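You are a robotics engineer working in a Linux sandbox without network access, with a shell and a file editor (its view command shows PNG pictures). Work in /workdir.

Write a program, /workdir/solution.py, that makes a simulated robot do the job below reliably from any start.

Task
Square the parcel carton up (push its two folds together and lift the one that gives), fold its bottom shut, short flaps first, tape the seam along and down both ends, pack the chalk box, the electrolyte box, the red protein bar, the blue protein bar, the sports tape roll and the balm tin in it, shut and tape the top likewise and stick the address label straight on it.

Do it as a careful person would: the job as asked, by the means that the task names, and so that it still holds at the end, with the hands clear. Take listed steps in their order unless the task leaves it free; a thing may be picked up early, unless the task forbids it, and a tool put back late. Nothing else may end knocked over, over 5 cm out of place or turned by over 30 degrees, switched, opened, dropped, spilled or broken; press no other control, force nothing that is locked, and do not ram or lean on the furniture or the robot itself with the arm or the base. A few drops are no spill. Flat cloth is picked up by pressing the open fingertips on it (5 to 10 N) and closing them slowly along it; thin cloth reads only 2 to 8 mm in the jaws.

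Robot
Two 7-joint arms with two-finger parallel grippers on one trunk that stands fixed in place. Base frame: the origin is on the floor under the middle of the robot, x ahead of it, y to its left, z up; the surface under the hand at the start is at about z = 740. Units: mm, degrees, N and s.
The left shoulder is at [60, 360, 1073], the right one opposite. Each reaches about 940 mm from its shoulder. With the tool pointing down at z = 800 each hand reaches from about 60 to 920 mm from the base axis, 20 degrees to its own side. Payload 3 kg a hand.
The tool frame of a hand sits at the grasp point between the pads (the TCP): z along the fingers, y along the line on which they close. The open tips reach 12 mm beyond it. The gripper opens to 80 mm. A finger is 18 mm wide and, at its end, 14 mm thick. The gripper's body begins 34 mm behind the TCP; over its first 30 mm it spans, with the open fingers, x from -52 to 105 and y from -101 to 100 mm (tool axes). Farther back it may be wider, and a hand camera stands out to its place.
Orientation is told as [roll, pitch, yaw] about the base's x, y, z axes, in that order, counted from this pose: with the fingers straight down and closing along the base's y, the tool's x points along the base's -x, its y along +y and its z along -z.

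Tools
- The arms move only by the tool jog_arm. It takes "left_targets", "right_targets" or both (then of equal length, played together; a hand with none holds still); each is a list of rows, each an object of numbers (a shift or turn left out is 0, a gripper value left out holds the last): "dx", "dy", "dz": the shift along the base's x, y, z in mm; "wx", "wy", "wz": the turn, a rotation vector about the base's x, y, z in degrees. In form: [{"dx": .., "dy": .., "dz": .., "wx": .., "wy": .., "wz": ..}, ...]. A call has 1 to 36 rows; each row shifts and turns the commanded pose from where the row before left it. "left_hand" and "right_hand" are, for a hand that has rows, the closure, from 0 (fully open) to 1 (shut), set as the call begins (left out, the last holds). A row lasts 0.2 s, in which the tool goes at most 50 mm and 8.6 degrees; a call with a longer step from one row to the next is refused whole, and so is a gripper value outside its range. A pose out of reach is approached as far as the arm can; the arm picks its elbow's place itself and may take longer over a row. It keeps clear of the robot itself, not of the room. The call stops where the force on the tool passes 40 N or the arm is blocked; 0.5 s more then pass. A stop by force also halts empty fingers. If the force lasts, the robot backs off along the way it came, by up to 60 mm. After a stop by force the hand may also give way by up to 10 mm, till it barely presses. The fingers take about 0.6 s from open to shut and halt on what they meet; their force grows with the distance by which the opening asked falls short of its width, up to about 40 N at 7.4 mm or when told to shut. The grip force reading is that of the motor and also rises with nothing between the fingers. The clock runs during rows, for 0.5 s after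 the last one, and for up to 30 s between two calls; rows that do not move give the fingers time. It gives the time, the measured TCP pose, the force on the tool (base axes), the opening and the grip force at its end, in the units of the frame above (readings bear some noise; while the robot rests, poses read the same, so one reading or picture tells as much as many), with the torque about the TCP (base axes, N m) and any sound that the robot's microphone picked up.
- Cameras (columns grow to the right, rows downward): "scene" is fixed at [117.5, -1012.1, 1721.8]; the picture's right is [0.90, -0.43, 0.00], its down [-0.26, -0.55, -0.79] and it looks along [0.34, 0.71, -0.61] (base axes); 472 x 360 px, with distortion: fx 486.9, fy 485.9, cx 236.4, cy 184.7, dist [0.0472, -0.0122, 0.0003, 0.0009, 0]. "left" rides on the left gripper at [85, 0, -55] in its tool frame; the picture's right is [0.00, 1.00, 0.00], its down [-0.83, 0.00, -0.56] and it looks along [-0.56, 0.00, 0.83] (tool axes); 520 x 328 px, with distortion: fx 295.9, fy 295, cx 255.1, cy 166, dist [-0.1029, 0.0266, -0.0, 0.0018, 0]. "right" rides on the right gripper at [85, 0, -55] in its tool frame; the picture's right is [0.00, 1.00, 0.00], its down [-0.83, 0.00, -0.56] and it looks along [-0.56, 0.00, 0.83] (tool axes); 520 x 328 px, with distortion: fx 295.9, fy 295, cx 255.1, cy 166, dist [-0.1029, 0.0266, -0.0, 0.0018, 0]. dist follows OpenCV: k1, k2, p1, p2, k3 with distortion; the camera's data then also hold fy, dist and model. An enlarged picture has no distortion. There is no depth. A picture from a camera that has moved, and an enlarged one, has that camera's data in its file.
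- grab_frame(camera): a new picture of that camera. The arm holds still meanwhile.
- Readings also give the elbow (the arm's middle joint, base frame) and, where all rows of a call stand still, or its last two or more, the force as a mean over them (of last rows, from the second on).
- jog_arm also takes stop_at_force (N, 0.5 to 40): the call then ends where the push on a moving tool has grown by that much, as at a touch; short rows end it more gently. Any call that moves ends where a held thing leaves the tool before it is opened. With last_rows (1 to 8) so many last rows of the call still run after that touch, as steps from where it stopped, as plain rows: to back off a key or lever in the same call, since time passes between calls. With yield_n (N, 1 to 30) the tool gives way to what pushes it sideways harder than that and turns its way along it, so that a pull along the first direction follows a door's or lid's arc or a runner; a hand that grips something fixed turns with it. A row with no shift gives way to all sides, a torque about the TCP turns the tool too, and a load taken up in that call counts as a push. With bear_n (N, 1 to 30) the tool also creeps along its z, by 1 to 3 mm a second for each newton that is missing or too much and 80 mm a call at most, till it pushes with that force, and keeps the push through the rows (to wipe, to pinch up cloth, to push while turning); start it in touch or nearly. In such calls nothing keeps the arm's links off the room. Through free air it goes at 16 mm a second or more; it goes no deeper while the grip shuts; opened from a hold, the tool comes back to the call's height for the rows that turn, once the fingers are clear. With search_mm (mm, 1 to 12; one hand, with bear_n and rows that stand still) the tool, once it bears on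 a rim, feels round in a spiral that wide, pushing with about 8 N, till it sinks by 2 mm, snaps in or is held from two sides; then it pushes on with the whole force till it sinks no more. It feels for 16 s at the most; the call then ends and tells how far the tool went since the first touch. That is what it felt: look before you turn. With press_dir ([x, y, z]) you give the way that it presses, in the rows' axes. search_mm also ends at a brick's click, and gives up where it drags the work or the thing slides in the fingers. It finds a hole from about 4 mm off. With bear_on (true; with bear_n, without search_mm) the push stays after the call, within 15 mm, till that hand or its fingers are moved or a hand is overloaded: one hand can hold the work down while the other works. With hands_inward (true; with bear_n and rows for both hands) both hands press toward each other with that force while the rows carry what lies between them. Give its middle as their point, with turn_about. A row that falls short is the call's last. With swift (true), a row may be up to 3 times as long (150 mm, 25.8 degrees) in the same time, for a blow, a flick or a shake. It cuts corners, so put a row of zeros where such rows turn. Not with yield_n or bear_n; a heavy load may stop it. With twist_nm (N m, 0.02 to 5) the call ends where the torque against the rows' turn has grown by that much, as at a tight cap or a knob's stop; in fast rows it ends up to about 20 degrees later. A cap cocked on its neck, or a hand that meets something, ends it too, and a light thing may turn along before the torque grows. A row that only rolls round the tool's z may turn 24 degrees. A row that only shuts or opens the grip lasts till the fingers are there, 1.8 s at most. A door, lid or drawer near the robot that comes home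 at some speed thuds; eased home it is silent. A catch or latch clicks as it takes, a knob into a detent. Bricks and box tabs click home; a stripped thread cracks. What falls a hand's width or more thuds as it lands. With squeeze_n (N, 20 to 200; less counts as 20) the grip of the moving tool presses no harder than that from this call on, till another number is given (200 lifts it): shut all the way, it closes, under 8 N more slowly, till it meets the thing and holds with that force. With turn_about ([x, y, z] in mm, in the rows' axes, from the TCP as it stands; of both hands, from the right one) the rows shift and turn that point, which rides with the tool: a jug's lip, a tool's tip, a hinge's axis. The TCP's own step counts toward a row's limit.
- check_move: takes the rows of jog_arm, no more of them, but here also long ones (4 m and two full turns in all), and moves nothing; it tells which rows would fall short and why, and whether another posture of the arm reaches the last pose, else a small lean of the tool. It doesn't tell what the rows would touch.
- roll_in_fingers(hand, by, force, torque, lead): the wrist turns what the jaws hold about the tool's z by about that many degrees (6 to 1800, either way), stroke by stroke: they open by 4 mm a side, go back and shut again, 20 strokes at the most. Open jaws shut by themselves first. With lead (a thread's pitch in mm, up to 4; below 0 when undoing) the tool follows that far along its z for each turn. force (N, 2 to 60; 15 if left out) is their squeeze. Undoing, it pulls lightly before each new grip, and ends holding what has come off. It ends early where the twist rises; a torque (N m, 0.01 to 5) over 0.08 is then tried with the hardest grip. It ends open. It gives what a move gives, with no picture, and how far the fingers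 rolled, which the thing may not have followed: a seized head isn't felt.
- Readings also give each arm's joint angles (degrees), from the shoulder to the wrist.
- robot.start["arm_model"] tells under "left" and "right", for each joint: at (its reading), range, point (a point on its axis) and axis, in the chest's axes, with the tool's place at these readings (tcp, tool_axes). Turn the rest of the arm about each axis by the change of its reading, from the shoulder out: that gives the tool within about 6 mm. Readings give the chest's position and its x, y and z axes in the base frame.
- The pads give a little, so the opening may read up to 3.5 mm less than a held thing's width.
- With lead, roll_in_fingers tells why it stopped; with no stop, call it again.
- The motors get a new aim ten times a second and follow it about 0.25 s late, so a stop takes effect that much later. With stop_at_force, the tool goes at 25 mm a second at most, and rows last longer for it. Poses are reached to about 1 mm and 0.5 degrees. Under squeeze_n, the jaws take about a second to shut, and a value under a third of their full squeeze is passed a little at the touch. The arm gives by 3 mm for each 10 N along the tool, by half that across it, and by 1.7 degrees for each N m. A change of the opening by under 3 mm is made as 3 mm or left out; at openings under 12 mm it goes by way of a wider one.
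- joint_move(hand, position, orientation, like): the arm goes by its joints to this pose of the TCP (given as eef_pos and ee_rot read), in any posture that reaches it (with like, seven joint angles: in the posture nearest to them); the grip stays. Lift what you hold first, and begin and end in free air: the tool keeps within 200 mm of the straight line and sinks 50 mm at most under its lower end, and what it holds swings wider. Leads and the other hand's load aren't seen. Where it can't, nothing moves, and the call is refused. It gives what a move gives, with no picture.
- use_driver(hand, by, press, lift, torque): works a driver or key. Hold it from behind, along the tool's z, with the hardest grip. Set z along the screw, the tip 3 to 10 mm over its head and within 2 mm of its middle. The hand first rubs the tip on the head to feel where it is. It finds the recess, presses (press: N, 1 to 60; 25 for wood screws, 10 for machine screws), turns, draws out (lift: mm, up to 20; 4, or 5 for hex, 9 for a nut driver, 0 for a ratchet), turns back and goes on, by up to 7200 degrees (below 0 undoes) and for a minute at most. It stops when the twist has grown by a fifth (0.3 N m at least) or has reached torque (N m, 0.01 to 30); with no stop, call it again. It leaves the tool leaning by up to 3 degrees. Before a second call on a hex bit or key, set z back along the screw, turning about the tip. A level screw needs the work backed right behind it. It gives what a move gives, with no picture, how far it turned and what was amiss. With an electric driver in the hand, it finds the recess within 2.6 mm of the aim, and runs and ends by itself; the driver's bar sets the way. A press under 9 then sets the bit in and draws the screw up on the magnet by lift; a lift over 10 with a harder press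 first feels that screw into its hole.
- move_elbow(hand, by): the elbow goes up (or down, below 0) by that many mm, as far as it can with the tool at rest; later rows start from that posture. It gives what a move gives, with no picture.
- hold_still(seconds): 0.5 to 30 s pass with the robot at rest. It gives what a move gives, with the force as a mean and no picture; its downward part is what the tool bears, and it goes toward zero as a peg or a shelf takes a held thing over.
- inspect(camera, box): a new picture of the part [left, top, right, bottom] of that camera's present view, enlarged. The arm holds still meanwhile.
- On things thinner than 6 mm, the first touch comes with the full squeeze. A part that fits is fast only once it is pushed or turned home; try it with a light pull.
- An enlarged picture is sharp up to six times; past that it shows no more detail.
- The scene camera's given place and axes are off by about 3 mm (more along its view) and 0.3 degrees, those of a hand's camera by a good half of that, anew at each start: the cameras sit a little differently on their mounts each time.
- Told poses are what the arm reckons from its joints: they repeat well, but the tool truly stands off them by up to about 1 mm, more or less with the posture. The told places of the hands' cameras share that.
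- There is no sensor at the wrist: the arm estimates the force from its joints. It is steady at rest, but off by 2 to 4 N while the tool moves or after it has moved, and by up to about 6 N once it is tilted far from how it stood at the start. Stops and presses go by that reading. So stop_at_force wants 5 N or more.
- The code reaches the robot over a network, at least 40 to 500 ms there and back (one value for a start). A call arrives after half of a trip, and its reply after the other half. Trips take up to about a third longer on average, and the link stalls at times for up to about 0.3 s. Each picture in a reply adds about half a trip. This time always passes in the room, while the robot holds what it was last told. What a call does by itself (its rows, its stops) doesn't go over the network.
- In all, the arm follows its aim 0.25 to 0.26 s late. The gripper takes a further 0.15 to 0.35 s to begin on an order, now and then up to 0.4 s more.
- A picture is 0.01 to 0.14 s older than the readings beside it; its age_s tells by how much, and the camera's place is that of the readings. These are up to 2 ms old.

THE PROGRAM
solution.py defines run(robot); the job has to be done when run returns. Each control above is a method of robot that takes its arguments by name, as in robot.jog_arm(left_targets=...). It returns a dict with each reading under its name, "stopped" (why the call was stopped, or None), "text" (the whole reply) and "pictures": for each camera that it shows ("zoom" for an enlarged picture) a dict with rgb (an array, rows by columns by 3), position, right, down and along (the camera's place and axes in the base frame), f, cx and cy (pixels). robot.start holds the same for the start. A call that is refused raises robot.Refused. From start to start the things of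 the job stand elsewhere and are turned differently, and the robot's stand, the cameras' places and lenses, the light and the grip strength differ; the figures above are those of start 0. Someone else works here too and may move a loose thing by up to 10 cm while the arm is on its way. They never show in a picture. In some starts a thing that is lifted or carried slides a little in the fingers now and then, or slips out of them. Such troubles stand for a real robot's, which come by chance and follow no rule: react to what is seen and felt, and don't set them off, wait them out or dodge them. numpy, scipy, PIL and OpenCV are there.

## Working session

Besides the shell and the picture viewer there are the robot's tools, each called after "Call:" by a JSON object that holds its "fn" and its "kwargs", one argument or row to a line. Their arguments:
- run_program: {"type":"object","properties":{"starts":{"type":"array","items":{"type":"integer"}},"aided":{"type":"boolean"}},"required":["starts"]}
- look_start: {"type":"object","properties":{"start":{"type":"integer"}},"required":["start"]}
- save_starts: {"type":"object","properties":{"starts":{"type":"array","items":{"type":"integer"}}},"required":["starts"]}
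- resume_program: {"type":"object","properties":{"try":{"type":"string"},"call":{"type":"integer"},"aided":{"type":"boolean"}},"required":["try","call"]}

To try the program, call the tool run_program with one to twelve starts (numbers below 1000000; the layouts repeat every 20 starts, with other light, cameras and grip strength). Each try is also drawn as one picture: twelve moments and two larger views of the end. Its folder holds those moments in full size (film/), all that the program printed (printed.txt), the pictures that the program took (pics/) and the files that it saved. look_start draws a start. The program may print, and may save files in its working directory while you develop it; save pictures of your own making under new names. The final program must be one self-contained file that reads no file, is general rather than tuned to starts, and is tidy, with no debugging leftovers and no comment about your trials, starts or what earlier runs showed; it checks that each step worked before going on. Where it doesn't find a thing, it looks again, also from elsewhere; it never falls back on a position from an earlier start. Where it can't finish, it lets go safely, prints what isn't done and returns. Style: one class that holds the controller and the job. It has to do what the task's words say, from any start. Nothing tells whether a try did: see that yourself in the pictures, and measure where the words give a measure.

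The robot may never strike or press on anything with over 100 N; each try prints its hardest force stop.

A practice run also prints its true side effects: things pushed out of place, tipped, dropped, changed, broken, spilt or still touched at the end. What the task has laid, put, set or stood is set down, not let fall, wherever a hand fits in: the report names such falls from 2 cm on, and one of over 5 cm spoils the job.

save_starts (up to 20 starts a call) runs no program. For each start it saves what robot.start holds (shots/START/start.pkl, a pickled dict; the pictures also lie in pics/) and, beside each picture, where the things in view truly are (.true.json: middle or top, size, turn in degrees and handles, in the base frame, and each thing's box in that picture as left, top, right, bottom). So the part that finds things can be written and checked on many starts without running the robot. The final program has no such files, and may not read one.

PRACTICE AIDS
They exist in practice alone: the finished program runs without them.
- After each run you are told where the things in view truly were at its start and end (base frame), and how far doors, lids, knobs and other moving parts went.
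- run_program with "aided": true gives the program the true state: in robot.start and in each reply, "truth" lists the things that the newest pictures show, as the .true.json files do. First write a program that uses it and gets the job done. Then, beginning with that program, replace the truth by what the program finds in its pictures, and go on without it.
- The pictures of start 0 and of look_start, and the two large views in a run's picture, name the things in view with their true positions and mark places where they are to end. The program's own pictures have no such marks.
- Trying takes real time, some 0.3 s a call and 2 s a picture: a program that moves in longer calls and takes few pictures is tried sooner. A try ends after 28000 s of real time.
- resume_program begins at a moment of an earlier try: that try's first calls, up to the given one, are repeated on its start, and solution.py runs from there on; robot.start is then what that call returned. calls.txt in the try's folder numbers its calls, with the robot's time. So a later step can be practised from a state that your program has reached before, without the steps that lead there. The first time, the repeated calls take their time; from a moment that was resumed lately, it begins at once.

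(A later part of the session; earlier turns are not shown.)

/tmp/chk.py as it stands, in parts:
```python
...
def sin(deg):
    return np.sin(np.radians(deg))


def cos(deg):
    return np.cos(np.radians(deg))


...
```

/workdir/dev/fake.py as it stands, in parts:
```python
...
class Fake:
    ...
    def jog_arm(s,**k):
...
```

```bash
cd /workdir && L=$(grep -n "^class Packer" solution.py | cut -d: -f1); sed -n "$L,$((L+440))p" solution.py
```

```text
class Packer:
    """Drives the robot through the job."""

    def __init__(self, robot):
        self.robot = robot
        self.last = robot.start
        chest = np.array(self.last["chest position"], float)
        self.arms = {h: read_arm(self.last["arm_model"][h], chest) for h in HANDS}
        self.aim = {h: self.pose(h) for h in HANDS}         # where each hand was last told to go
        self.loads = {}                                     # what each hand carries
        self.packing = "left"                               # the hand that handles the items at present
        self.dropped = set()                                # the items that may have got into the carton
        self.fallen = set()                                 # what has slipped out and has not been seen since
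        self.cameras = {}
        self.things = dict(THINGS)
        self.poses = {}                                     # where each thing on the table was seen last
        self.site = BEST_SITE                               # where the carton is worked on
        self.corners = None                                 # of the table
        self.gun_home = None                                # where the gun belongs, while it is away from there
        self.gun_seat = None                                # where it was lifted last
        self.taped = False                                  # whether a strip is laid and has yet to be checked

    def steps(self):
        return [("find the things", self.survey),
                ("make room", self.make_room),
                ("open the carton", self.open_up),
                ("square it", self.square_up),
                ("fold the bottom shut", partial(self.fold, ON_LEGS)),
                ("tape the bottom", partial(self.seal, ON_LEGS)),
                ("keep the room free", self.make_room),
                ("turn the carton over", self.turn_over),
                *[("pack the " + name, partial(self.pack, name)) for name in ITEMS],
                ("fold the top shut", partial(self.fold, UPRIGHT)),
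                ("tape the top", partial(self.seal, UPRIGHT)),
                ("take the label", self.take_label),
                ("stick the label on", self.stick_label),
                ("put the tape gun back", self.return_gun)]

    def run(self):
        steps = self.steps()
        for k, (what, step) in enumerate(steps):
            for tries_left in reversed(range(6)):
                try:
                    for hand in HANDS:
                        self.unload(hand)
                    step()
                    break
                except Exception as why:                    # whatever goes wrong, the hands have to get clear
                    print(f"Trouble in trying to {what}: {why}")
                    self.get_clear(not tries_left)
            else:
                return print("Not done: " + ", ".join(what for what, _ in steps[k:]) + ".")
        print("The parcel is packed, taped and labelled.")

    def get_clear(self, for_good):
        """Draws the hands back and sets their loads down, so that a step can begin anew or the work can end.

        The left hand goes last, since it may hold the carton against the pull of the tape.
        """
        unload = partial(self.unload, for_good=for_good)
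        for clear, hand in [(self.back_off, "right"), (unload, "right"), (self.back_off, "left"), (unload, "left"),
                            (self.park, "right"), (self.park, "left")]:
            try:
                clear(hand)
            except (Trouble, self.robot.Refused) as why:
                print(f"The {hand} hand does not get clear: {why}")

    def unload(self, hand, for_good=False):
        """Sets down what a hand still carries; the label stays in it as long as the work goes on."""
        if self.holds(hand) and (for_good or self.loads[hand].name != "label"):
            self.put_back(hand)

    # ---- moving ----

    def pose(self, hand):
        turn = Rotation.from_euler("xyz", self.last[hand + "_ee_rot"], degrees=True)
        return np.array(self.last[hand + "_eef_pos"], float), turn.as_matrix() @ DOWN

    def opening(self, hand):
        return float(self.last[hand + "_opening"])

    def joints(self, hand):
        return np.radians(self.last[hand + "_joint angles"])

    def move(self, step=45, turn=8, jaws=None, may_stop=False, **options):
        """Takes the hands through lists of poses together; jaws gives openings in mm. Tells why it stopped, if so."""
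        ways = {h: options.pop(h) for h in HANDS if h in options}
        ways = {h: way if isinstance(way, list) else [way] for h, way in ways.items()}
        paths = {h: [self.aim[h]] for h in ways}
        for k in range(max(map(len, ways.values()))):
            goals = {h: way[min(k, len(way) - 1)] for h, way in ways.items()}
            n = max(between(paths[h][-1], goals[h], step, turn) for h in ways)
            for h in ways:
                paths[h] += blend(paths[h][-1], goals[h], n)
        for h, opening in (jaws or {}).items():
            options[h + "_hand"] = float(np.clip(1 - opening / 80, 0, 1))
        for k in range(0, len(next(iter(paths.values()))) - 1, 36):
            for h, path in paths.items():
                options[h + "_targets"] = [self.row(a, b) for a, b in zip(path[k:k + 36], path[k + 1:k + 37])]
            self.last = self.robot.jog_arm(**options)
            short = [line for line in self.last["text"].splitlines() if "out of reach" in line or "would meet" in line]
            why = self.last["stopped"] or "".join(short)
            if why:
                self.aim.update({h: self.pose(h) for h in ways})
                if may_stop:
                    return why
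                raise Trouble(why)
        self.aim.update({h: path[-1] for h, path in paths.items()})
        return None

    @staticmethod
    def row(a, b):
        turn = Rotation.from_matrix(b[1] @ a[1].T).as_rotvec(degrees=True)
        return dict(zip(("dx", "dy", "dz", "wx", "wy", "wz"), map(float, np.r_[b[0] - a[0], turn])))

    def nudge(self, hand, by, **options):
        return self.move(**{hand: shifted(self.aim[hand], by)}, **options)

    def set_jaws(self, hand, opening, rows=4, **options):
        """Opens or shuts the jaws, waits for them and gives their opening."""
        self.move(**{hand: [self.aim[hand]] * rows}, jaws={hand: opening}, **options)
        return self.opening(hand)

    def wait(self, seconds):
        self.last = self.robot.hold_still(seconds=float(seconds))

    def room(self, points, *ignored):
        """How far points keep from the things on the table."""
        gaps = [distance(points, self.things[name].bodies, pose)
                for name, pose in self.poses.items() if name not in ignored]
        return np.min([np.full(points.shape[:-1], 1e3), *gaps], axis=0)

    def hand_room(self, hand, pose, opening, *ignored):
        points = np.vstack([pose[0] + hull(opening) @ pose[1].T, wrist(pose, self.arms[hand].points[0])])
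        return self.room(points, *ignored).min()

    def raised(self, hand, pose, height):
        """A pose that much higher and, where the arm would have to fold tightly, farther from the shoulder."""
        wrist = (pose[0] - 210 * pose[1][:, 2] - self.arms[hand].points[0]) * (1, 1, 0)
        outward = max(0, 360 - np.linalg.norm(wrist)) * np.interp(height, [45, 130], [0, 1])
        return shifted(pose, Z * height + unit(wrist) * outward)

    def other_arm(self, hand):
        return skeleton(self.arms[OTHER[hand]], self.joints(OTHER[hand])[None])[0]

    def plan(self, hand, path, like=None):
        """The room that an arm has along a path, and the posture to begin it in; like asks for one of that kind."""
        def gap(limbs):
            apart = np.linalg.norm(limbs[:, :, None] - other, axis=3).min((1, 2))
            return np.minimum(apart - 120, self.room(limbs[:, :16]).min(1) - 45)

        other = self.other_arm(hand)[slice(None) if like is None else slice(2, 6)]
        near = self.joints(hand) if like is None else np.radians(like)
        return best_posture(self.arms[hand], path, near, gap, like is not None)

    def outline(self, hand):
        """Points on a hand and on its load, in the tool's axes."""
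        return np.vstack([hull(self.opening(hand)), *[self.loads[h].points for h in self.loads if h == hand]])

    def clearance(self, hand, q):
        """How far a hand and its load keep, in each posture, from the things on the table and from the arms."""
        tcp, R = forward(self.arms[hand], q)[:2]
        points = tcp[:, None] + self.outline(hand) @ R.transpose(0, 2, 1)
        limbs = np.vstack([self.other_arm(hand), skeleton(self.arms[hand], q[:1])[0, 2:6]])
        gaps = np.min([points[..., 2] - TABLE - 40, self.room(points), cKDTree(limbs).query(points)[0] - 70], axis=0)
        return np.minimum(gaps.min(1), self.room(skeleton(self.arms[hand], q)[:, 10:26]).min(1) - 50)

    def detour(self, hand, start, goal):
        """Postures that lead from start to goal, with a bulge where the even way would graze something."""
        arm, rng = self.arms[hand], np.random.default_rng(0)
        wanted = min(35, *self.clearance(hand, np.array([start, goal]))) - 5

        def spare(bulges):
            vias = [np.clip(start + (goal - start) * k + bulges, arm.low + 0.1, arm.high - 0.1) for k in (0.2, 0.8)]
            stops = [start + 0 * bulges, *vias, goal + 0 * bulges]
            q = np.concatenate([np.linspace(a, b, n) for a, b, n in zip(stops, stops[1:], (6, 14, 6))])
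            return self.clearance(hand, q.reshape(-1, 7)).reshape(len(q), -1).min(0), np.stack(vias, 1)

        best = np.zeros((1, 7))
        if spare(best)[0][0] > wanted:
            return [goal]
        for spread in (0.3, 0.2, 0.1):
            bulges = np.vstack([best, best + rng.normal(0, spread, (60, 7))])
            room, vias = spare(bulges)
            k = np.argmax(np.minimum(room, wanted) - 15 * np.linalg.norm(bulges, axis=1))
            best = bulges[k:k + 1]
        if room[k] < min(wanted, 0) - 15:
            raise Trouble(f"the {hand} hand finds no free way")
        return [*vias[k], goal]

    def swing(self, hand, path, like=None, jog=False):
        """Goes through free air to the first pose of a path, in a posture that suits the whole path."""
        if not jog and between(self.aim[hand], path[0], 15, 8) > 1:
            room, posture = self.plan(hand, path, like)
            if room < -60:
                raise Trouble(f"the {hand} arm does not reach")
            for stop in self.detour(hand, self.joints(hand), posture):
                self.turn_joints(hand, stop)
        self.move(**{hand: path[0]})

    def turn_joints(self, hand, goal, halvings=3):
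        """Moves the joints evenly to a posture; a way that the robot finds too curved is taken in parts."""
        tcp, R = forward(self.arms[hand], goal[None])[:2]
        try:
            self.last = self.robot.joint_move(
                hand=hand, position=tcp[0].tolist(), like=np.degrees(goal).tolist(),
                orientation=Rotation.from_matrix(R[0] @ DOWN).as_euler("xyz", degrees=True).tolist())
        except self.robot.Refused as why:
            if not halvings:
                raise Trouble(str(why))
            self.turn_joints(hand, (self.joints(hand) + goal) / 2, halvings - 1)
            return self.turn_joints(hand, goal, halvings - 1)
        self.aim[hand] = self.pose(hand)
        if self.last["stopped"]:
            raise Trouble(self.last["stopped"])

    def park(self, *hands):
        """Takes hands aside, to where they watch the carton."""
        for hand in hands:
            side = 1 if hand == "left" else -1
            self.swing(hand, [viewpoint(self.site + Z * 150, level(-70 * side), 48, 560)], PARK_POSTURE)

    def back_off(self, hand):
        """Draws a hand back and up from where it works; what it does not carry, it lets go."""
        self.aim[hand] = self.pose(hand)
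        if hand in self.loads:
            self.set_jaws(hand, 0, may_stop=True)
        else:
            self.set_jaws(hand, max(40, self.opening(hand) + 16), squeeze_n=200, may_stop=True)
        if self.aim[hand][0][2] < TABLE + 330:
            self.nudge(hand, -50 * self.aim[hand][1][:, 2] + Z * 10, step=10, may_stop=True)
            self.nudge(hand, Z * 90, step=20, may_stop=True)

    # ---- carrying ----

    def lift(self, hand, name, grip, points, width):
        """Lifts the thing of this width that a hand has gripped; the points outline it in its own axes."""
        seat = self.poses[name]
        self.loads[hand] = Load(name, seat, grip, (placed(points, seat) - grip[0]) @ grip[1], width)
        if not self.holds(hand):
            raise Trouble(f"the {name} is not in the fingers")
        del self.poses[name]
        self.move(**{hand: shifted(grip, Z * 30)}, step=6)
        self.move(**{hand: [self.raised(hand, grip, h) for h in (60, 150)]}, step=20)

    def holds(self, hand):
        """Tells if a hand has a load; one that has slipped out is to be looked for below the hand."""
        if hand in self.loads and abs(self.opening(hand) - self.loads[hand].width) > 6:
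            load = self.loads.pop(hand)
            self.poses[load.name] = load.seat + (self.pose(hand)[0] - load.grip[0]) * (1, 1, 0)
            self.fallen.add(load.name)
        return hand in self.loads

    def release(self, hand, opening):
        self.set_jaws(hand, min(80, opening), squeeze_n=200)
        del self.loads[hand]

    def put_back(self, hand, seat=None):
        """Sets what a hand carries down where it was taken, or else at a pose."""
        load = self.loads[hand]
        seat = load.seat if seat is None else seat
        grip = moved(load.grip, load.seat, seat)
        self.swing(hand, [self.raised(hand, grip, h) for h in (140, 45, 0)])
        self.move(**{hand: shifted(grip, Z * 60)}, stop_at_force=14)
        self.move(**{hand: shifted(grip, -Z * 2)}, step=3, stop_at_force=12, may_stop=True)
        self.release(hand, load.width + 30)
        self.poses[load.name] = seat
        self.move(**{hand: shifted(grip, Z * 45)}, step=12)
        self.move(**{hand: self.raised(hand, grip, 130)})

    def bear_on(self, hand, touch, goal):
        """Presses a hand's fingertips on a thing, from the pose where they touch it, to slide that toward a goal."""
        self.swing(hand, [shifted(touch, Z * 60), touch, goal])
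        self.move(**{hand: shifted(touch, Z * 20)}, stop_at_force=14)
        self.move(**{hand: shifted(touch, Z * 4)}, step=4, stop_at_force=14)
        for _ in range(12):
            self.nudge(hand, -Z * 1.2)
            if self.last[hand + "_wrist_force"][2] > 12:
                return
        raise Trouble("the fingertips find no hold")

    def drag(self, hand, name, touch, shift):
        self.bear_on(hand, touch, shifted(touch, shift))
        self.nudge(hand, shift, step=5)
        self.nudge(hand, Z * 50, step=10)
        self.poses[name] = self.poses[name] + shift

    def drag_carton(self, along, height, shift):
        centre, length, _ = self.place("carton")
        tool = lean(length * np.sign(-length[1]), 0)
        self.set_jaws("left", 66)
        self.drag("left", "carton", touching(centre + length * along + Z * height, Z, tool), shift)

    # ---- looking ----

    def snap(self, hand):
        return self.robot.grab_frame(camera=hand)["pictures"][hand]

    def look(self, hand):
        return sort_colours(self.snap(hand), self.cameras[hand], self.pose(hand), self.opening(hand))

    def place(self, name):
        """A thing's middle on the table, the direction of its length, and the direction to the right of that."""
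        x, y, yaw = self.poses[name][:3]
        return vec(x, y, TABLE), level(yaw), level(yaw - 90)

    def expect(self, thing, *shape, at=None):
        """Notes the form that the carton should have now and, if it was moved, its middle and yaw."""
        pose = self.poses["carton"][:3] if at is None else (*at[0][:2], at[1])
        self.things["carton"], self.poses["carton"] = thing, vec(*pose, *shape)

    def sight(self, name, views, rigid=True):
        """Looks for a thing in views, first where it was seen last; notes its pose and tells if it was found."""
        forms = FORMS[name] if name in self.fallen else [self.things[name]]
        tracked = name in self.poses and name not in self.fallen
        nearby = (*fit(views, forms[0], self.poses[name], rigid), forms[0]) if tracked else (0, None, forms[0])
        matches = [nearby] if nearby[0] >= forms[0].least else [
            (quality, pose, form) for form in forms for view in views for quality, pose in search(view, form)
            if self.room(sight_line(view, pose), name).min() > 0]
        matches = [match for match in matches if match[0] >= match[2].least]
        if name in ITEMS and nearby[0] > 0.55 and self.is_at(name, nearby[1]):     # dim in the hand's shadow
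            matches.append(nearby)
        if matches:
            _, self.poses[name], self.things[name] = max(matches, key=lambda m: m[0] + 0.06 * (m[2] is forms[0]))
            self.fallen.discard(name)
        return bool(matches)

    def find(self, name, *hands, rigid=True):
        """Looks for a thing from where these hands are, and if need be with the last of them from elsewhere."""
        if name not in self.fallen and self.sight(name, [self.look(h) for h in hands], rigid):
            return
        hand = hands[-1]
        side = 1 if hand == "left" else -1
        spots = [self.place(name)[0]] if name in self.poses else []
        for spot in spots + [vec(x, y * side, TABLE) for y in (330, 100, 520, -80) for x in (680, 450, 820)]:
            if self.plan(hand, [overlook(spot)])[0] > 8:
                self.swing(hand, [overlook(spot)])
                if self.sight(name, [self.look(hand)], rigid):
                    return
        raise Trouble(f"the {name} is not to be found")

    def is_at(self, name, pose):
        return abs(self.poses[name] - pose)[:3].max() < 12

    def sightings(self, name, *hands):
        """Gives a thing's place, to go toward, again and again till a look from there shows that it has stayed."""
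        for _ in range(5):
            before = self.poses[name]
            yield self.place(name)
            self.find(name, *hands)
            if self.is_at(name, before):
                yield self.place(name)
                return
        raise Trouble(f"the {name} does not stay in one place")

    def approach(self, hand, name, grasp):
        """Brings a hand close over a thing and gives its grip; begins anew if the thing moves.

        grasp() picks the grip and the poses that are to follow it.
        """
        for trust in (False, True, True):
            for _ in self.sightings(name, hand):
                seat, (grip, *onward) = self.poses[name], grasp()
                self.swing(hand, [self.raised(hand, grip, h) for h in (130, 45, 0)] + onward)
            self.move(**{hand: shifted(grip, Z * 45)}, stop_at_force=14)
            if (self.sight(name, [self.look(hand)]) or trust) and self.is_at(name, seat):
                return moved(grip, seat, self.poses[name])
            self.move(**{hand: self.raised(hand, grip, 130)})
        raise Trouble(f"the {name} does not stay in one place")

    def watch(self):
        """Has both hands stand back and look at the carton; gives the numbers of its shape."""
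        self.park(*HANDS)
        self.find("carton", *HANDS, rigid=False)
        return self.poses["carton"][3:]

    def survey(self):
        """Looks the table over, calibrates the hands' cameras, finds all things and chooses where to work."""
        shots = {h: [] for h in HANDS}
        for spots in SURVEY:
            self.move(**{h: viewpoint(vec(*spot, TABLE), X, np.interp(spot[0], [450, 900], [5, 25]), 560)
                         for h, spot in zip(HANDS, spots)}, jaws=dict(left=80, right=80))
            for h in HANDS:
                shots[h].append((self.snap(h), self.pose(h)))
        self.cameras = {h: calibrate([picture for picture, _ in shots[h]]) for h in HANDS}
        views = [sort_colours(picture, self.cameras[h], pose, 80) for h in HANDS for picture, pose in shots[h]]
        for name in ("carton", "tape gun", "leaflet", "label", *reversed(ITEMS)):
            if not self.sight(name, views) and name != "leaflet":
                self.find(name, "left" if name in ITEMS else "right")
        self.corners = table_corners(views)
        self.fence()
        self.choose_site()

    def fence(self):
        """Notes what bounds the table: the wall behind all things, and the benches next door with what is on them."""
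        self.poses["wall"] = vec(max(self.corners[1, 0], *[pose[0] + 150 for pose in self.poses.values()]), 0, 90)
        self.poses["right bench"] = vec(0, self.corners[0, 1] - 30, 0)
        self.poses["left bench"] = vec(0, self.corners[1, 1] + 100, 180)

    # ---- after a fall ----

    def recover(self, name):
        """Finds a thing that has slipped out of a hand and, if it has landed badly, lays it right."""
        if self.things[name].shape is not THINGS[name].shape:
            self.fallen.add(name)
        for _ in range(7):
            if name in self.fallen:
                hand = self.hand_for(name)
                self.set_jaws(hand, 80)
                self.find(name, hand)
            if self.things[name].shape not in (THINGS[name].shape, OVERTURNED.shape):
                if not (self.make_way(name) or self.move_gun_off(name)):
                    self.topple(self.hand_for(name), name)
            elif name == "tape gun" and self.gun_access(self.poses[name]) < -4:
                self.free_gun()
            elif self.things[name] is OVERTURNED:
                self.flip_gun()
            else:
                return
            self.fallen.add(name)
        raise Trouble(f"the {name} does not come to lie the right way")

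    def hand_for(self, name):
        """The hand that is to handle a thing."""
        if name not in ITEMS:
            return "right"
        self.pack_with(reaching_hand(self.poses[name]) if name in self.poses else "left")
        return self.packing

    def pack_with(self, hand):
        if hand != self.packing:
            self.park(self.packing)
        self.packing = hand

    def topple(self, hand, name):
        """Pinches a thing that stands on its edge by its top, and tilts it as far as the table lets the hand go."""
        def way(side, camera_behind):
            foot = centre + along * ahead + across * side * half + Z * 4
            arc = [(foot + turn @ (Z * (height + 2) - across * side * half), turn @ lean(along, 0, camera_behind))
                   for turn in (rot(along, side * angle) for angle in range(0, 71, 2))]
            arc = [pose for pose in arc if (pose[0] + hull(2 * half) @ pose[1].T)[:, 2].min() > TABLE + 2.5]
```

```bash
cd /workdir && cat > solution.py <<'EOF'
import numpy as np
def run(robot):
    r = robot.start; print(r['left_eef_pos'], r['left_opening'], r['left_wrist_force'])
    z0 = r['left_eef_pos'][2] - 8
    s = np.array([np.cos(np.radians(118)), np.sin(np.radians(118))])
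    def go(rows, **k): return robot.jog_arm(left_targets=[dict(dz=float(d)) for d in rows], **k)
    for along in (0, -48, -47):
        robot.jog_arm(left_targets=[dict(dx=s[0] * along / 3, dy=s[1] * along / 3)] * 3)
        for o in (4, 30, 50):
            go([0] * 3, left_hand=1 - o / 80); F = []; go([-3, -3])
            for h in (1, 0, -1, -2, -3):
                r = go([-1]); F.append(round(r['left_wrist_force'][2]))
            r = go([z0 + 8 - r['left_eef_pos'][2]] if r['stopped'] else [11]); P = []
            for rows in ([-3, -4, -4, 0], [-4, -2, -2, -1.5, -1.5, 0]):
                top = 0
                for lim in (12, 18, 24, 32):
                    r = go(rows, stop_at_force=lim); st = r['stopped']
                    r = go([5]); r = go([z0 + 8 - r['left_eef_pos'][2]])
                    if not st: break
                    top = lim
                P.append(top)
            print(along, o, F, P)
EOF
```

```text
(no output)
```

Call:
{"fn": "resume_program", "kwargs": {
  "try": "123_start267",
  "call": 687,
  "aided": true
}}

```text
start 267: the program ran to its end; ended at 1519 s after 138 calls; force stops 0; side effects: nut bar was dropped, not set down; red protein bar was let fall 8 cm into its place; picture: runs/124_start267/film.png
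truly, at the start (base frame, mm): parcel carton middle [456.0, 113.0, 742.0], turned -87.0 degrees; chalk box middle [623.0, 224.0, 757.0], turned 122.0 degrees; parcel carton inside top [411.0, 110.0, 828.0], turned -87.0 degrees; electrolyte box middle [390.0, 329.0, 753.0], turned 46.0 degrees; red protein bar middle [302.0, 433.0, 749.0], turned 143.0 degrees; blue protein bar middle [395.0, 511.0, 749.0], turned -84.0 degrees; sports tape roll middle [633.0, 379.0, 752.0], turned -94.0 degrees; balm tin middle [520.0, 412.0, 751.0], turned -19.0 degrees; address label middle [458.0, -406.0, 815.0], turned -94.0 degrees; parcel carton left wall middle [454.0, 148.0, 749.0], turned to 2.0 degrees (shut 90.0, open 0.0); parcel carton back wall middle [465.0, -57.0, 752.0], turned to 178.0 degrees (shut 90.0, open 0.0); parcel carton front top flap middle [549.0, 118.0, 742.0], turned to 0.0 degrees (shut 90.0, open 0.0); parcel carton left top flap middle [544.0, 152.0, 749.0], turned to 0.0 degrees (shut 90.0, open 0.0); parcel carton back top flap middle [558.0, -52.0, 752.0], turned to 0.0 degrees (shut 90.0, open 0.0); parcel carton front bottom flap middle [362.0, 107.0, 742.0], turned to 0.0 degrees (shut 90.0, open 0.0); parcel carton left bottom flap middle [364.0, 143.0, 749.0], turned to 0.0 degrees (shut 90.0, open 0.0)
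truly, at the end (base frame, mm): parcel carton middle [570.0, 49.0, 792.0], turned -63.0 degrees; chalk box middle [534.0, 36.0, 760.0], turned -152.0 degrees; electrolyte box middle [459.0, -2.0, 756.0], turned 29.0 degrees; red protein bar middle [454.0, 4.0, 779.0], turned -154.0 degrees; blue protein bar middle [456.0, -5.0, 798.0], turned -154.0 degrees; sports tape roll middle [527.0, 30.0, 790.0], turned -64.0 degrees; balm tin middle [522.0, 28.0, 813.0], turned 10.0 degrees; address label middle [454.0, -11.0, 845.0], turned 27.0 degrees; parcel carton back top flap middle [454.0, -12.0, 843.0], turned to 90.2 degrees (shut 90.0, open 0.0); parcel carton right top flap middle [529.0, -61.0, 839.0], turned to 89.9 degrees (shut 90.0, open 0.0); parcel carton back wall middle [416.0, -31.0, 792.0], turned to 90.1 degrees (shut 90.0, open 0.0); parcel carton front top flap middle [532.0, 29.0, 843.0], turned to 90.1 degrees (shut 90.0, open 0.0); parcel carton right wall middle [549.0, -100.0, 792.0], turned to 89.9 degrees (shut 90.0, open 0.0); parcel carton right bottom flap middle [529.0, -61.0, 745.0], turned to 89.7 degrees (shut 90.0, open 0.0); parcel carton left top flap middle [457.0, 78.0, 839.0], turned to 89.9 degrees (shut 90.0, open 0.0); parcel carton front bottom flap middle [532.0, 29.0, 742.0], turned to 90.0 degrees (shut 90.0, open 0.0)
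truly, parts that move: parcel carton left wall turns from 90 (shut) to 0 (open) degrees: 2 at the start, 2 to 132.2 on the way, 89.9 at the end; parcel carton back wall turns from 90 (shut) to 0 (open) degrees: 178 at the start, 47.8 to 178 on the way, 90.1 at the end; parcel carton front top flap turns from 90 (shut) to 0 (open) degrees: 0 at the start, -1.4 to 90.3 on the way, 90.1 at the end; parcel carton left top flap turns from 90 (shut) to 0 (open) degrees: 0 at the start, 0 to 120.6 on the way, 89.9 at the end; parcel carton back top flap turns from 90 (shut) to 0 (open) degrees: 0 at the start, -11.6 to 90.3 on the way, 90.2 at the end; parcel carton front bottom flap turns from 90 (shut) to 0 (open) degrees: 0 at the start, -2.6 to 90.3 on the way, 90 at the end; parcel carton left bottom flap turns from 90 (shut) to 0 (open) degrees: 0 at the start, 0 to 120.5 on the way, 89.7 at the end; parcel carton back bottom flap turns from 90 (shut) to 0 (open) degrees: 0 at the start, -2.7 to 90.3 on the way, 90 at the end
[431.9, 28.9, 867.9] 3.8 [1.6, -0.8, -2.3]
0 4 [-1, 2, 5, 7, 10] [0, 12]
0 30 [0, 0, 3, 6, 8] [0, 0]
0 50 [-1, 0, 4, 4, 7] [0, 0]
-48 4 [-1, 2, 5, 7, 10] [12, 0]
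-48 30 [1, 3, 4, 6, 9] [12, 0]
-48 50 [-1, 2, 5, 7, 9] [0, 0]
-47 4 [-1, 1, 4, 6, 8] [0, 0]
-47 30 [0, 2, 5, 7, 9] [0, 0]
-47 50 [1, 3, 5, 7, 9] [0, 0]
```

```bash
cd /workdir && cp solution.py dev/x_dab.py && cp keep/final_22a.py solution.py
```

```text
(no output)
```

```bash
cd /workdir; ls runs/100_start214 2>/dev/null; cat runs/100_start214/printed.txt | cut -c1-200 | head; grep -l "left the tool" runs/*/printed.txt | wc -l; grep -h "left the tool" runs/09[0-9]*/printed.txt runs/1*/printed.txt | sed 's/; the comm.*//; s/Trouble in trying to //; s/: the held.*//; s/ in row [0-9]*/ ROW/' | sort | uniq -c | sort -rn; sed -n "$(grep -n '    def put_in(' solution.py | cut -d: -f1),+36p" solution.py
```

```text
calls.txt
film
film.png
log.txt
pics
printed.txt
s014.pkl
s014_tape.png
s015.pkl
s015_tape.png
s020.pkl
s020_carton.png
s021.pkl
s021_carton.png
s025.pkl
s025_carton.png
s027.pkl
s027_carton.png
s031.pkl
s031_carton.png
s032.pkl
s032_carton.png
s035.pkl
s035_carton.png
s037.pkl
s037_carton.png
s038.pkl
s038_carton.png
s041.pkl
s041_carton.png
s042.pkl
s042_carton.png
s048.pkl
s048_carton.png
s049.pkl
s049_tape.png
s050.pkl
s050_tape.png
s065.pkl
s065_carton.png
s069.pkl
s069_carton.png
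s073.pkl
s073_carton.png
s074.pkl
s074_carton.png
s078.pkl
s078_carton.png
s080.pkl
s080_chalk.png
s081.pkl
s081_sports.png
s082.pkl
s082_blue.png
s083.pkl
s083_chalk.png
s085.pkl
s085_chalk.png
s086.pkl
s086_blue.png
s087.pkl
s087_sports.png
s088.pkl
s088_balm.png
s089.pkl
s089_chalk.png
s090.pkl
s090_chalk.png
s092.pkl
s092_carton.png
s094_inside.png
s096.pkl
s096_electrolyte.png
s097.pkl
s097_electrolyte.png
s098.pkl
s098_electrolyte.png
s100.pkl
s100_carton.png
s102_inside.png
s104.pkl
s104_red.png
s105.pkl
s105_red.png
s106.pkl
s106_red.png
s109_inside.png
s110.pkl
s110_red.png
s111.pkl
s111_red.png
s113.pkl
s113_carton.png
s116.pkl
s116_carton.png
s117.pkl
s117_red.png
s118.pkl
s118_red.png
s119.pkl
s119_red.png
s122.pkl
s122_carton.png
s125.pkl
s125_carton.png
s126.pkl
s126_red.png
s127.pkl
s127_blue.png
s128.pkl
s128_red.png
s129.pkl
s129_red.png
s131.pkl
s131_carton.png
s133_inside.png
s135.pkl
s135_blue.png
s136.pkl
s136_balm.png
s137.pkl
s137_blue.png
s138.pkl
s138_blue.png
s140.pkl
s140_carton.png
s142_inside.png
s144.pkl
s144_sports.png
s145.pkl
s145_balm.png
s146.pkl
s146_sports.png
s147.pkl
s147_sports.png
s149.pkl
s149_carton.png
s151_inside.png
s153.pkl
s153_balm.png
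s154.pkl
s154_balm.png
s155.pkl
s155_balm.png
s158_inside.png
s159.pkl
s159_balm.png
s160.pkl
s160_balm.png
s161.pkl
s161_balm.png
s162.pkl
s162_balm.png
s163.pkl
s163_balm.png
s164.pkl
s164_balm.png
s165.pkl
s165_balm.png
s166.pkl
s166_balm.png
s167.pkl
s167_balm.png
s168.pkl
s168_balm.png
s169.pkl
s169_balm.png
s170.pkl
s170_balm.png
s172_inside.png
s173.pkl
s173_balm.png
s174.pkl
s174_balm.png
s175.pkl
s175_balm.png
s176.pkl
s176_balm.png
s177.pkl
s177_balm.png
s178.pkl
s178_balm.png
s179.pkl
s179_balm.png
s180.pkl
s180_balm.png
s181.pkl
s181_balm.png
s182.pkl
s182_balm.png
s183.pkl
s183_balm.png
s184.pkl
s184_balm.png
s186_inside.png
s187.pkl
s187_balm.png
s188.pkl
s188_balm.png
s189.pkl
s189_balm.png
s190.pkl
s190_balm.png
s191.pkl
s191_balm.png
s192.pkl
s192_balm.png
s193.pkl
s193_balm.png
s194.pkl
s194_balm.png
s195.pkl
s195_balm.png
s196.pkl
s196_balm.png
s197.pkl
s197_balm.png
s198.pkl
s198_balm.png
solution.py
state0.pkl
state1.pkl
state10.pkl
state11.pkl
state12.pkl
state13.pkl
state2.pkl
state3.pkl
state4.pkl
state5.pkl
state6.pkl
state7.pkl
state8.pkl
state9.pkl
t012_site.json
t012_site.png
t018_aside.json
t018_aside.png
t022_squeezed.json
t022_squeezed.png
t023_open.json
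t023_open.png
t024_back.json
t024_back.png
t028_left.json
t028_left.png
t029_turned.json
t029_turned.png
t030_stands.json
t030_stands.png
t033_pinched.json
t033_pinched.png
t034_square.json
t034_square.png
t039_short.json
t039_short.png
t040_shortoff.json
t040_shortoff.png
t043_hold.json
t043_hold.png
t044_f1.json
t044_f1.png
t045_f2.json
t045_f2.png
t046_shut.json
t046_shut.png
t052_inhand.json
t052_inhand.png
t066_tape.json
t066_tape.png
t070_clamped.json
t070_clamped.png
t071_tipped.json
t071_tipped.png
t072_lies.json
t072_lies.png
t075_left.json
t075_left.png
t076_turned.json
t076_turned.png
t077_stands.json
t077_stands.png
t093_in.json
t093_in.png
t101_in.json
t101_in.png
t108_trouble.json
t108_trouble.png
t114_pinched.json
t114_pinched.png
t115_square.json
t115_square.png
t123_pinched.json
t123_pinched.png
t124_square.json
t124_square.png
t132_in.json
t132_in.png
t141_in.json
t141_in.png
t150_in.json
t150_in.png
t157_trouble.json
t157_trouble.png
t171_trouble.json
t171_trouble.png
t185_trouble.json
t185_trouble.png
t199_trouble.json
t199_trouble.png
Trouble in trying to pack the red protein bar: test
Trouble in trying to pack the balm tin: stopped (left hand): the held thing left the tool; the commanded pose is now the measured one
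Trouble in trying to pack the balm tin: the balm tin is not to be found
Trouble in trying to pack the balm tin: the balm tin is not to be found
Trouble in trying to pack the balm tin: the balm tin is not to be found
Not done: pack the balm tin, fold the top shut, tape the top, take the label, stick the label on, put the tape gun back.
72
     11 pack the chalk box: stopped ROW (left hand)
      9 pack the sports tape roll: stopped ROW (left hand)
      8 pack the red protein bar: stopped ROW (left hand)
      7 tape the top: stopped ROW (right hand)
      6 tape the top: stopped (right hand)
      6 tape the bottom: stopped ROW (right hand)
      6 pack the red protein bar: stopped (left hand)
      6 pack the electrolyte box: stopped ROW (left hand)
      6 pack the blue protein bar: stopped ROW (left hand)
      5 tape the bottom: stopped (right hand)
      5 pack the balm tin: stopped (left hand)
      4 pack the sports tape roll: stopped (left hand)
      4 pack the electrolyte box: stopped (left hand)
      4 pack the balm tin: stopped ROW (left hand)
      4 make room: stopped ROW (left hand)
      3 take the label: stopped ROW (right hand)
      3 pack the blue protein bar: stopped (left hand)
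      3 make room: stopped ROW (right hand)
      3 The right hand does not get clear: stopped (right hand)
      1 repick: stopped ROW (left hand)
      1 put the tape gun back: stopped ROW (right hand)
      1 pack the chalk box: stopped (left hand)
      1 pack the balm tin: stopped ROW (right hand)
      1 pack the balm tin: stopped (right hand)
      1 make room: stopped (right hand)
      1 keep the room free: stopped ROW (right hand)
    def put_in(self, name):
        """Sets the picked item down on its pile; where the hand meets a flap, it tries a little to each side."""
        it, hand = ITEMS[name], self.packing

        def at(height, inward=0):
            return centre + far * it.side * (it.reach - inward) + Z * height, lean(far * it.side, it.tilt)

        low = it.floor + max(it.height - 4, 17) + 1.5
        for centre, _, far in self.sightings("carton", hand, OTHER[hand]):
            self.swing(hand, [at(330), at(low)])
        if not self.holds(hand):
            raise Trouble("it is not in the fingers")
        self.move(**{hand: at(225, 14)})
        for way in ([at(168, 14), at(166), at(low)], *[[at(166), at(166, k), at(low, k)] for k in (5, -5)]):
            self.move(**{hand: way}, step=8, stop_at_force=10, may_stop=True)
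            if self.pose(hand)[0][2] < TABLE + min(low + 40, UPRIGHT - 10):
                break
        else:
            raise Trouble("it does not go down")
        self.release(hand, it.width + 16)
        self.move(**{hand: [at(168), at(230)]}, step=15)
        self.move(**{hand: at(330)})

    # ---- the label ----

    def take_label(self):
        """Scoops the label's free end up with the lower finger, pinches it and lifts it off the feeder."""
        def grasp(side, skew):
            tool = frame(d * cos(54) - Z * sin(54), Z * side) @ rot(Y, skew)
            return centre - d * 35 + Z * 76.5 - tool[:, 2] * 12, tool

        def way(how):
            return [shifted(grasp(*how), by) for by in (Z * 65 - d * 24, -d * 24, 0, Z * 19 + d * 5, Z * 110)]

        def merit(how):
            return (min(15, self.plan("right", way(how))[0]) - abs(how[1]) / 5
                    + min(10, self.hand_room("right", way(how)[1], 36, "label")))
```

```bash
cd /workdir && grep -n -B3 -A14 "left the tool" runs/100_start214/log.txt | cut -c1-190 | tail -42
```

```text
163-154   see balm tin q0.93 [544, 520, 0] err 1.8 -0.2 -24.5 
164-155   see balm tin q0.83 [549, 520, -1] err 6.9 -0.1 -24.9 
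165-156 room 107 #570 t1020  L [0,0,0] o78.0 m33 R [-1,-1,-2] o40.2 m36
166:   STOPPED #575 joint_move stopped (left hand): the held thing left the tool; the commanded pose is now the measured one
167:TROUBLE pack:1702 _put_in:2049 put_in:1828 swing:801 _tj2:2010 Trouble('stopped (left hand): the held thing left the tool; the commanded pose is now the measured one')
168-157 trouble #576 t1031 [558, 1, 792] -63.0 90  L [-1,2,1] o42.8 m32 R [0,-2,-2] o40.2 m36 thud
169-     left [563, 490, 914] [-49, 7, 34, 142, -1, 21, -15]
170-     right [371, -341, 1232] [10, -49, -10, 138, 6, 84, -67]
171-158   inside balm tin 0.0000
172-      forms 0.00 0.00
173-159   see balm tin q0.00 None  FAIL
174-      forms 0.00 0.00
175-160   see balm tin q0.00 None  FAIL
176-      forms 0.00 0.00
177-161   see balm tin q0.00 None  FAIL
178-      forms 0.00 0.00
179-162   see balm tin q0.00 None  FAIL
180-      forms 0.00 0.00
181-163   see balm tin q0.00 None  FAIL
```

```bash
cd /workdir && cmp solution.py keep/final_22a.py && echo same
```

```text
same
```

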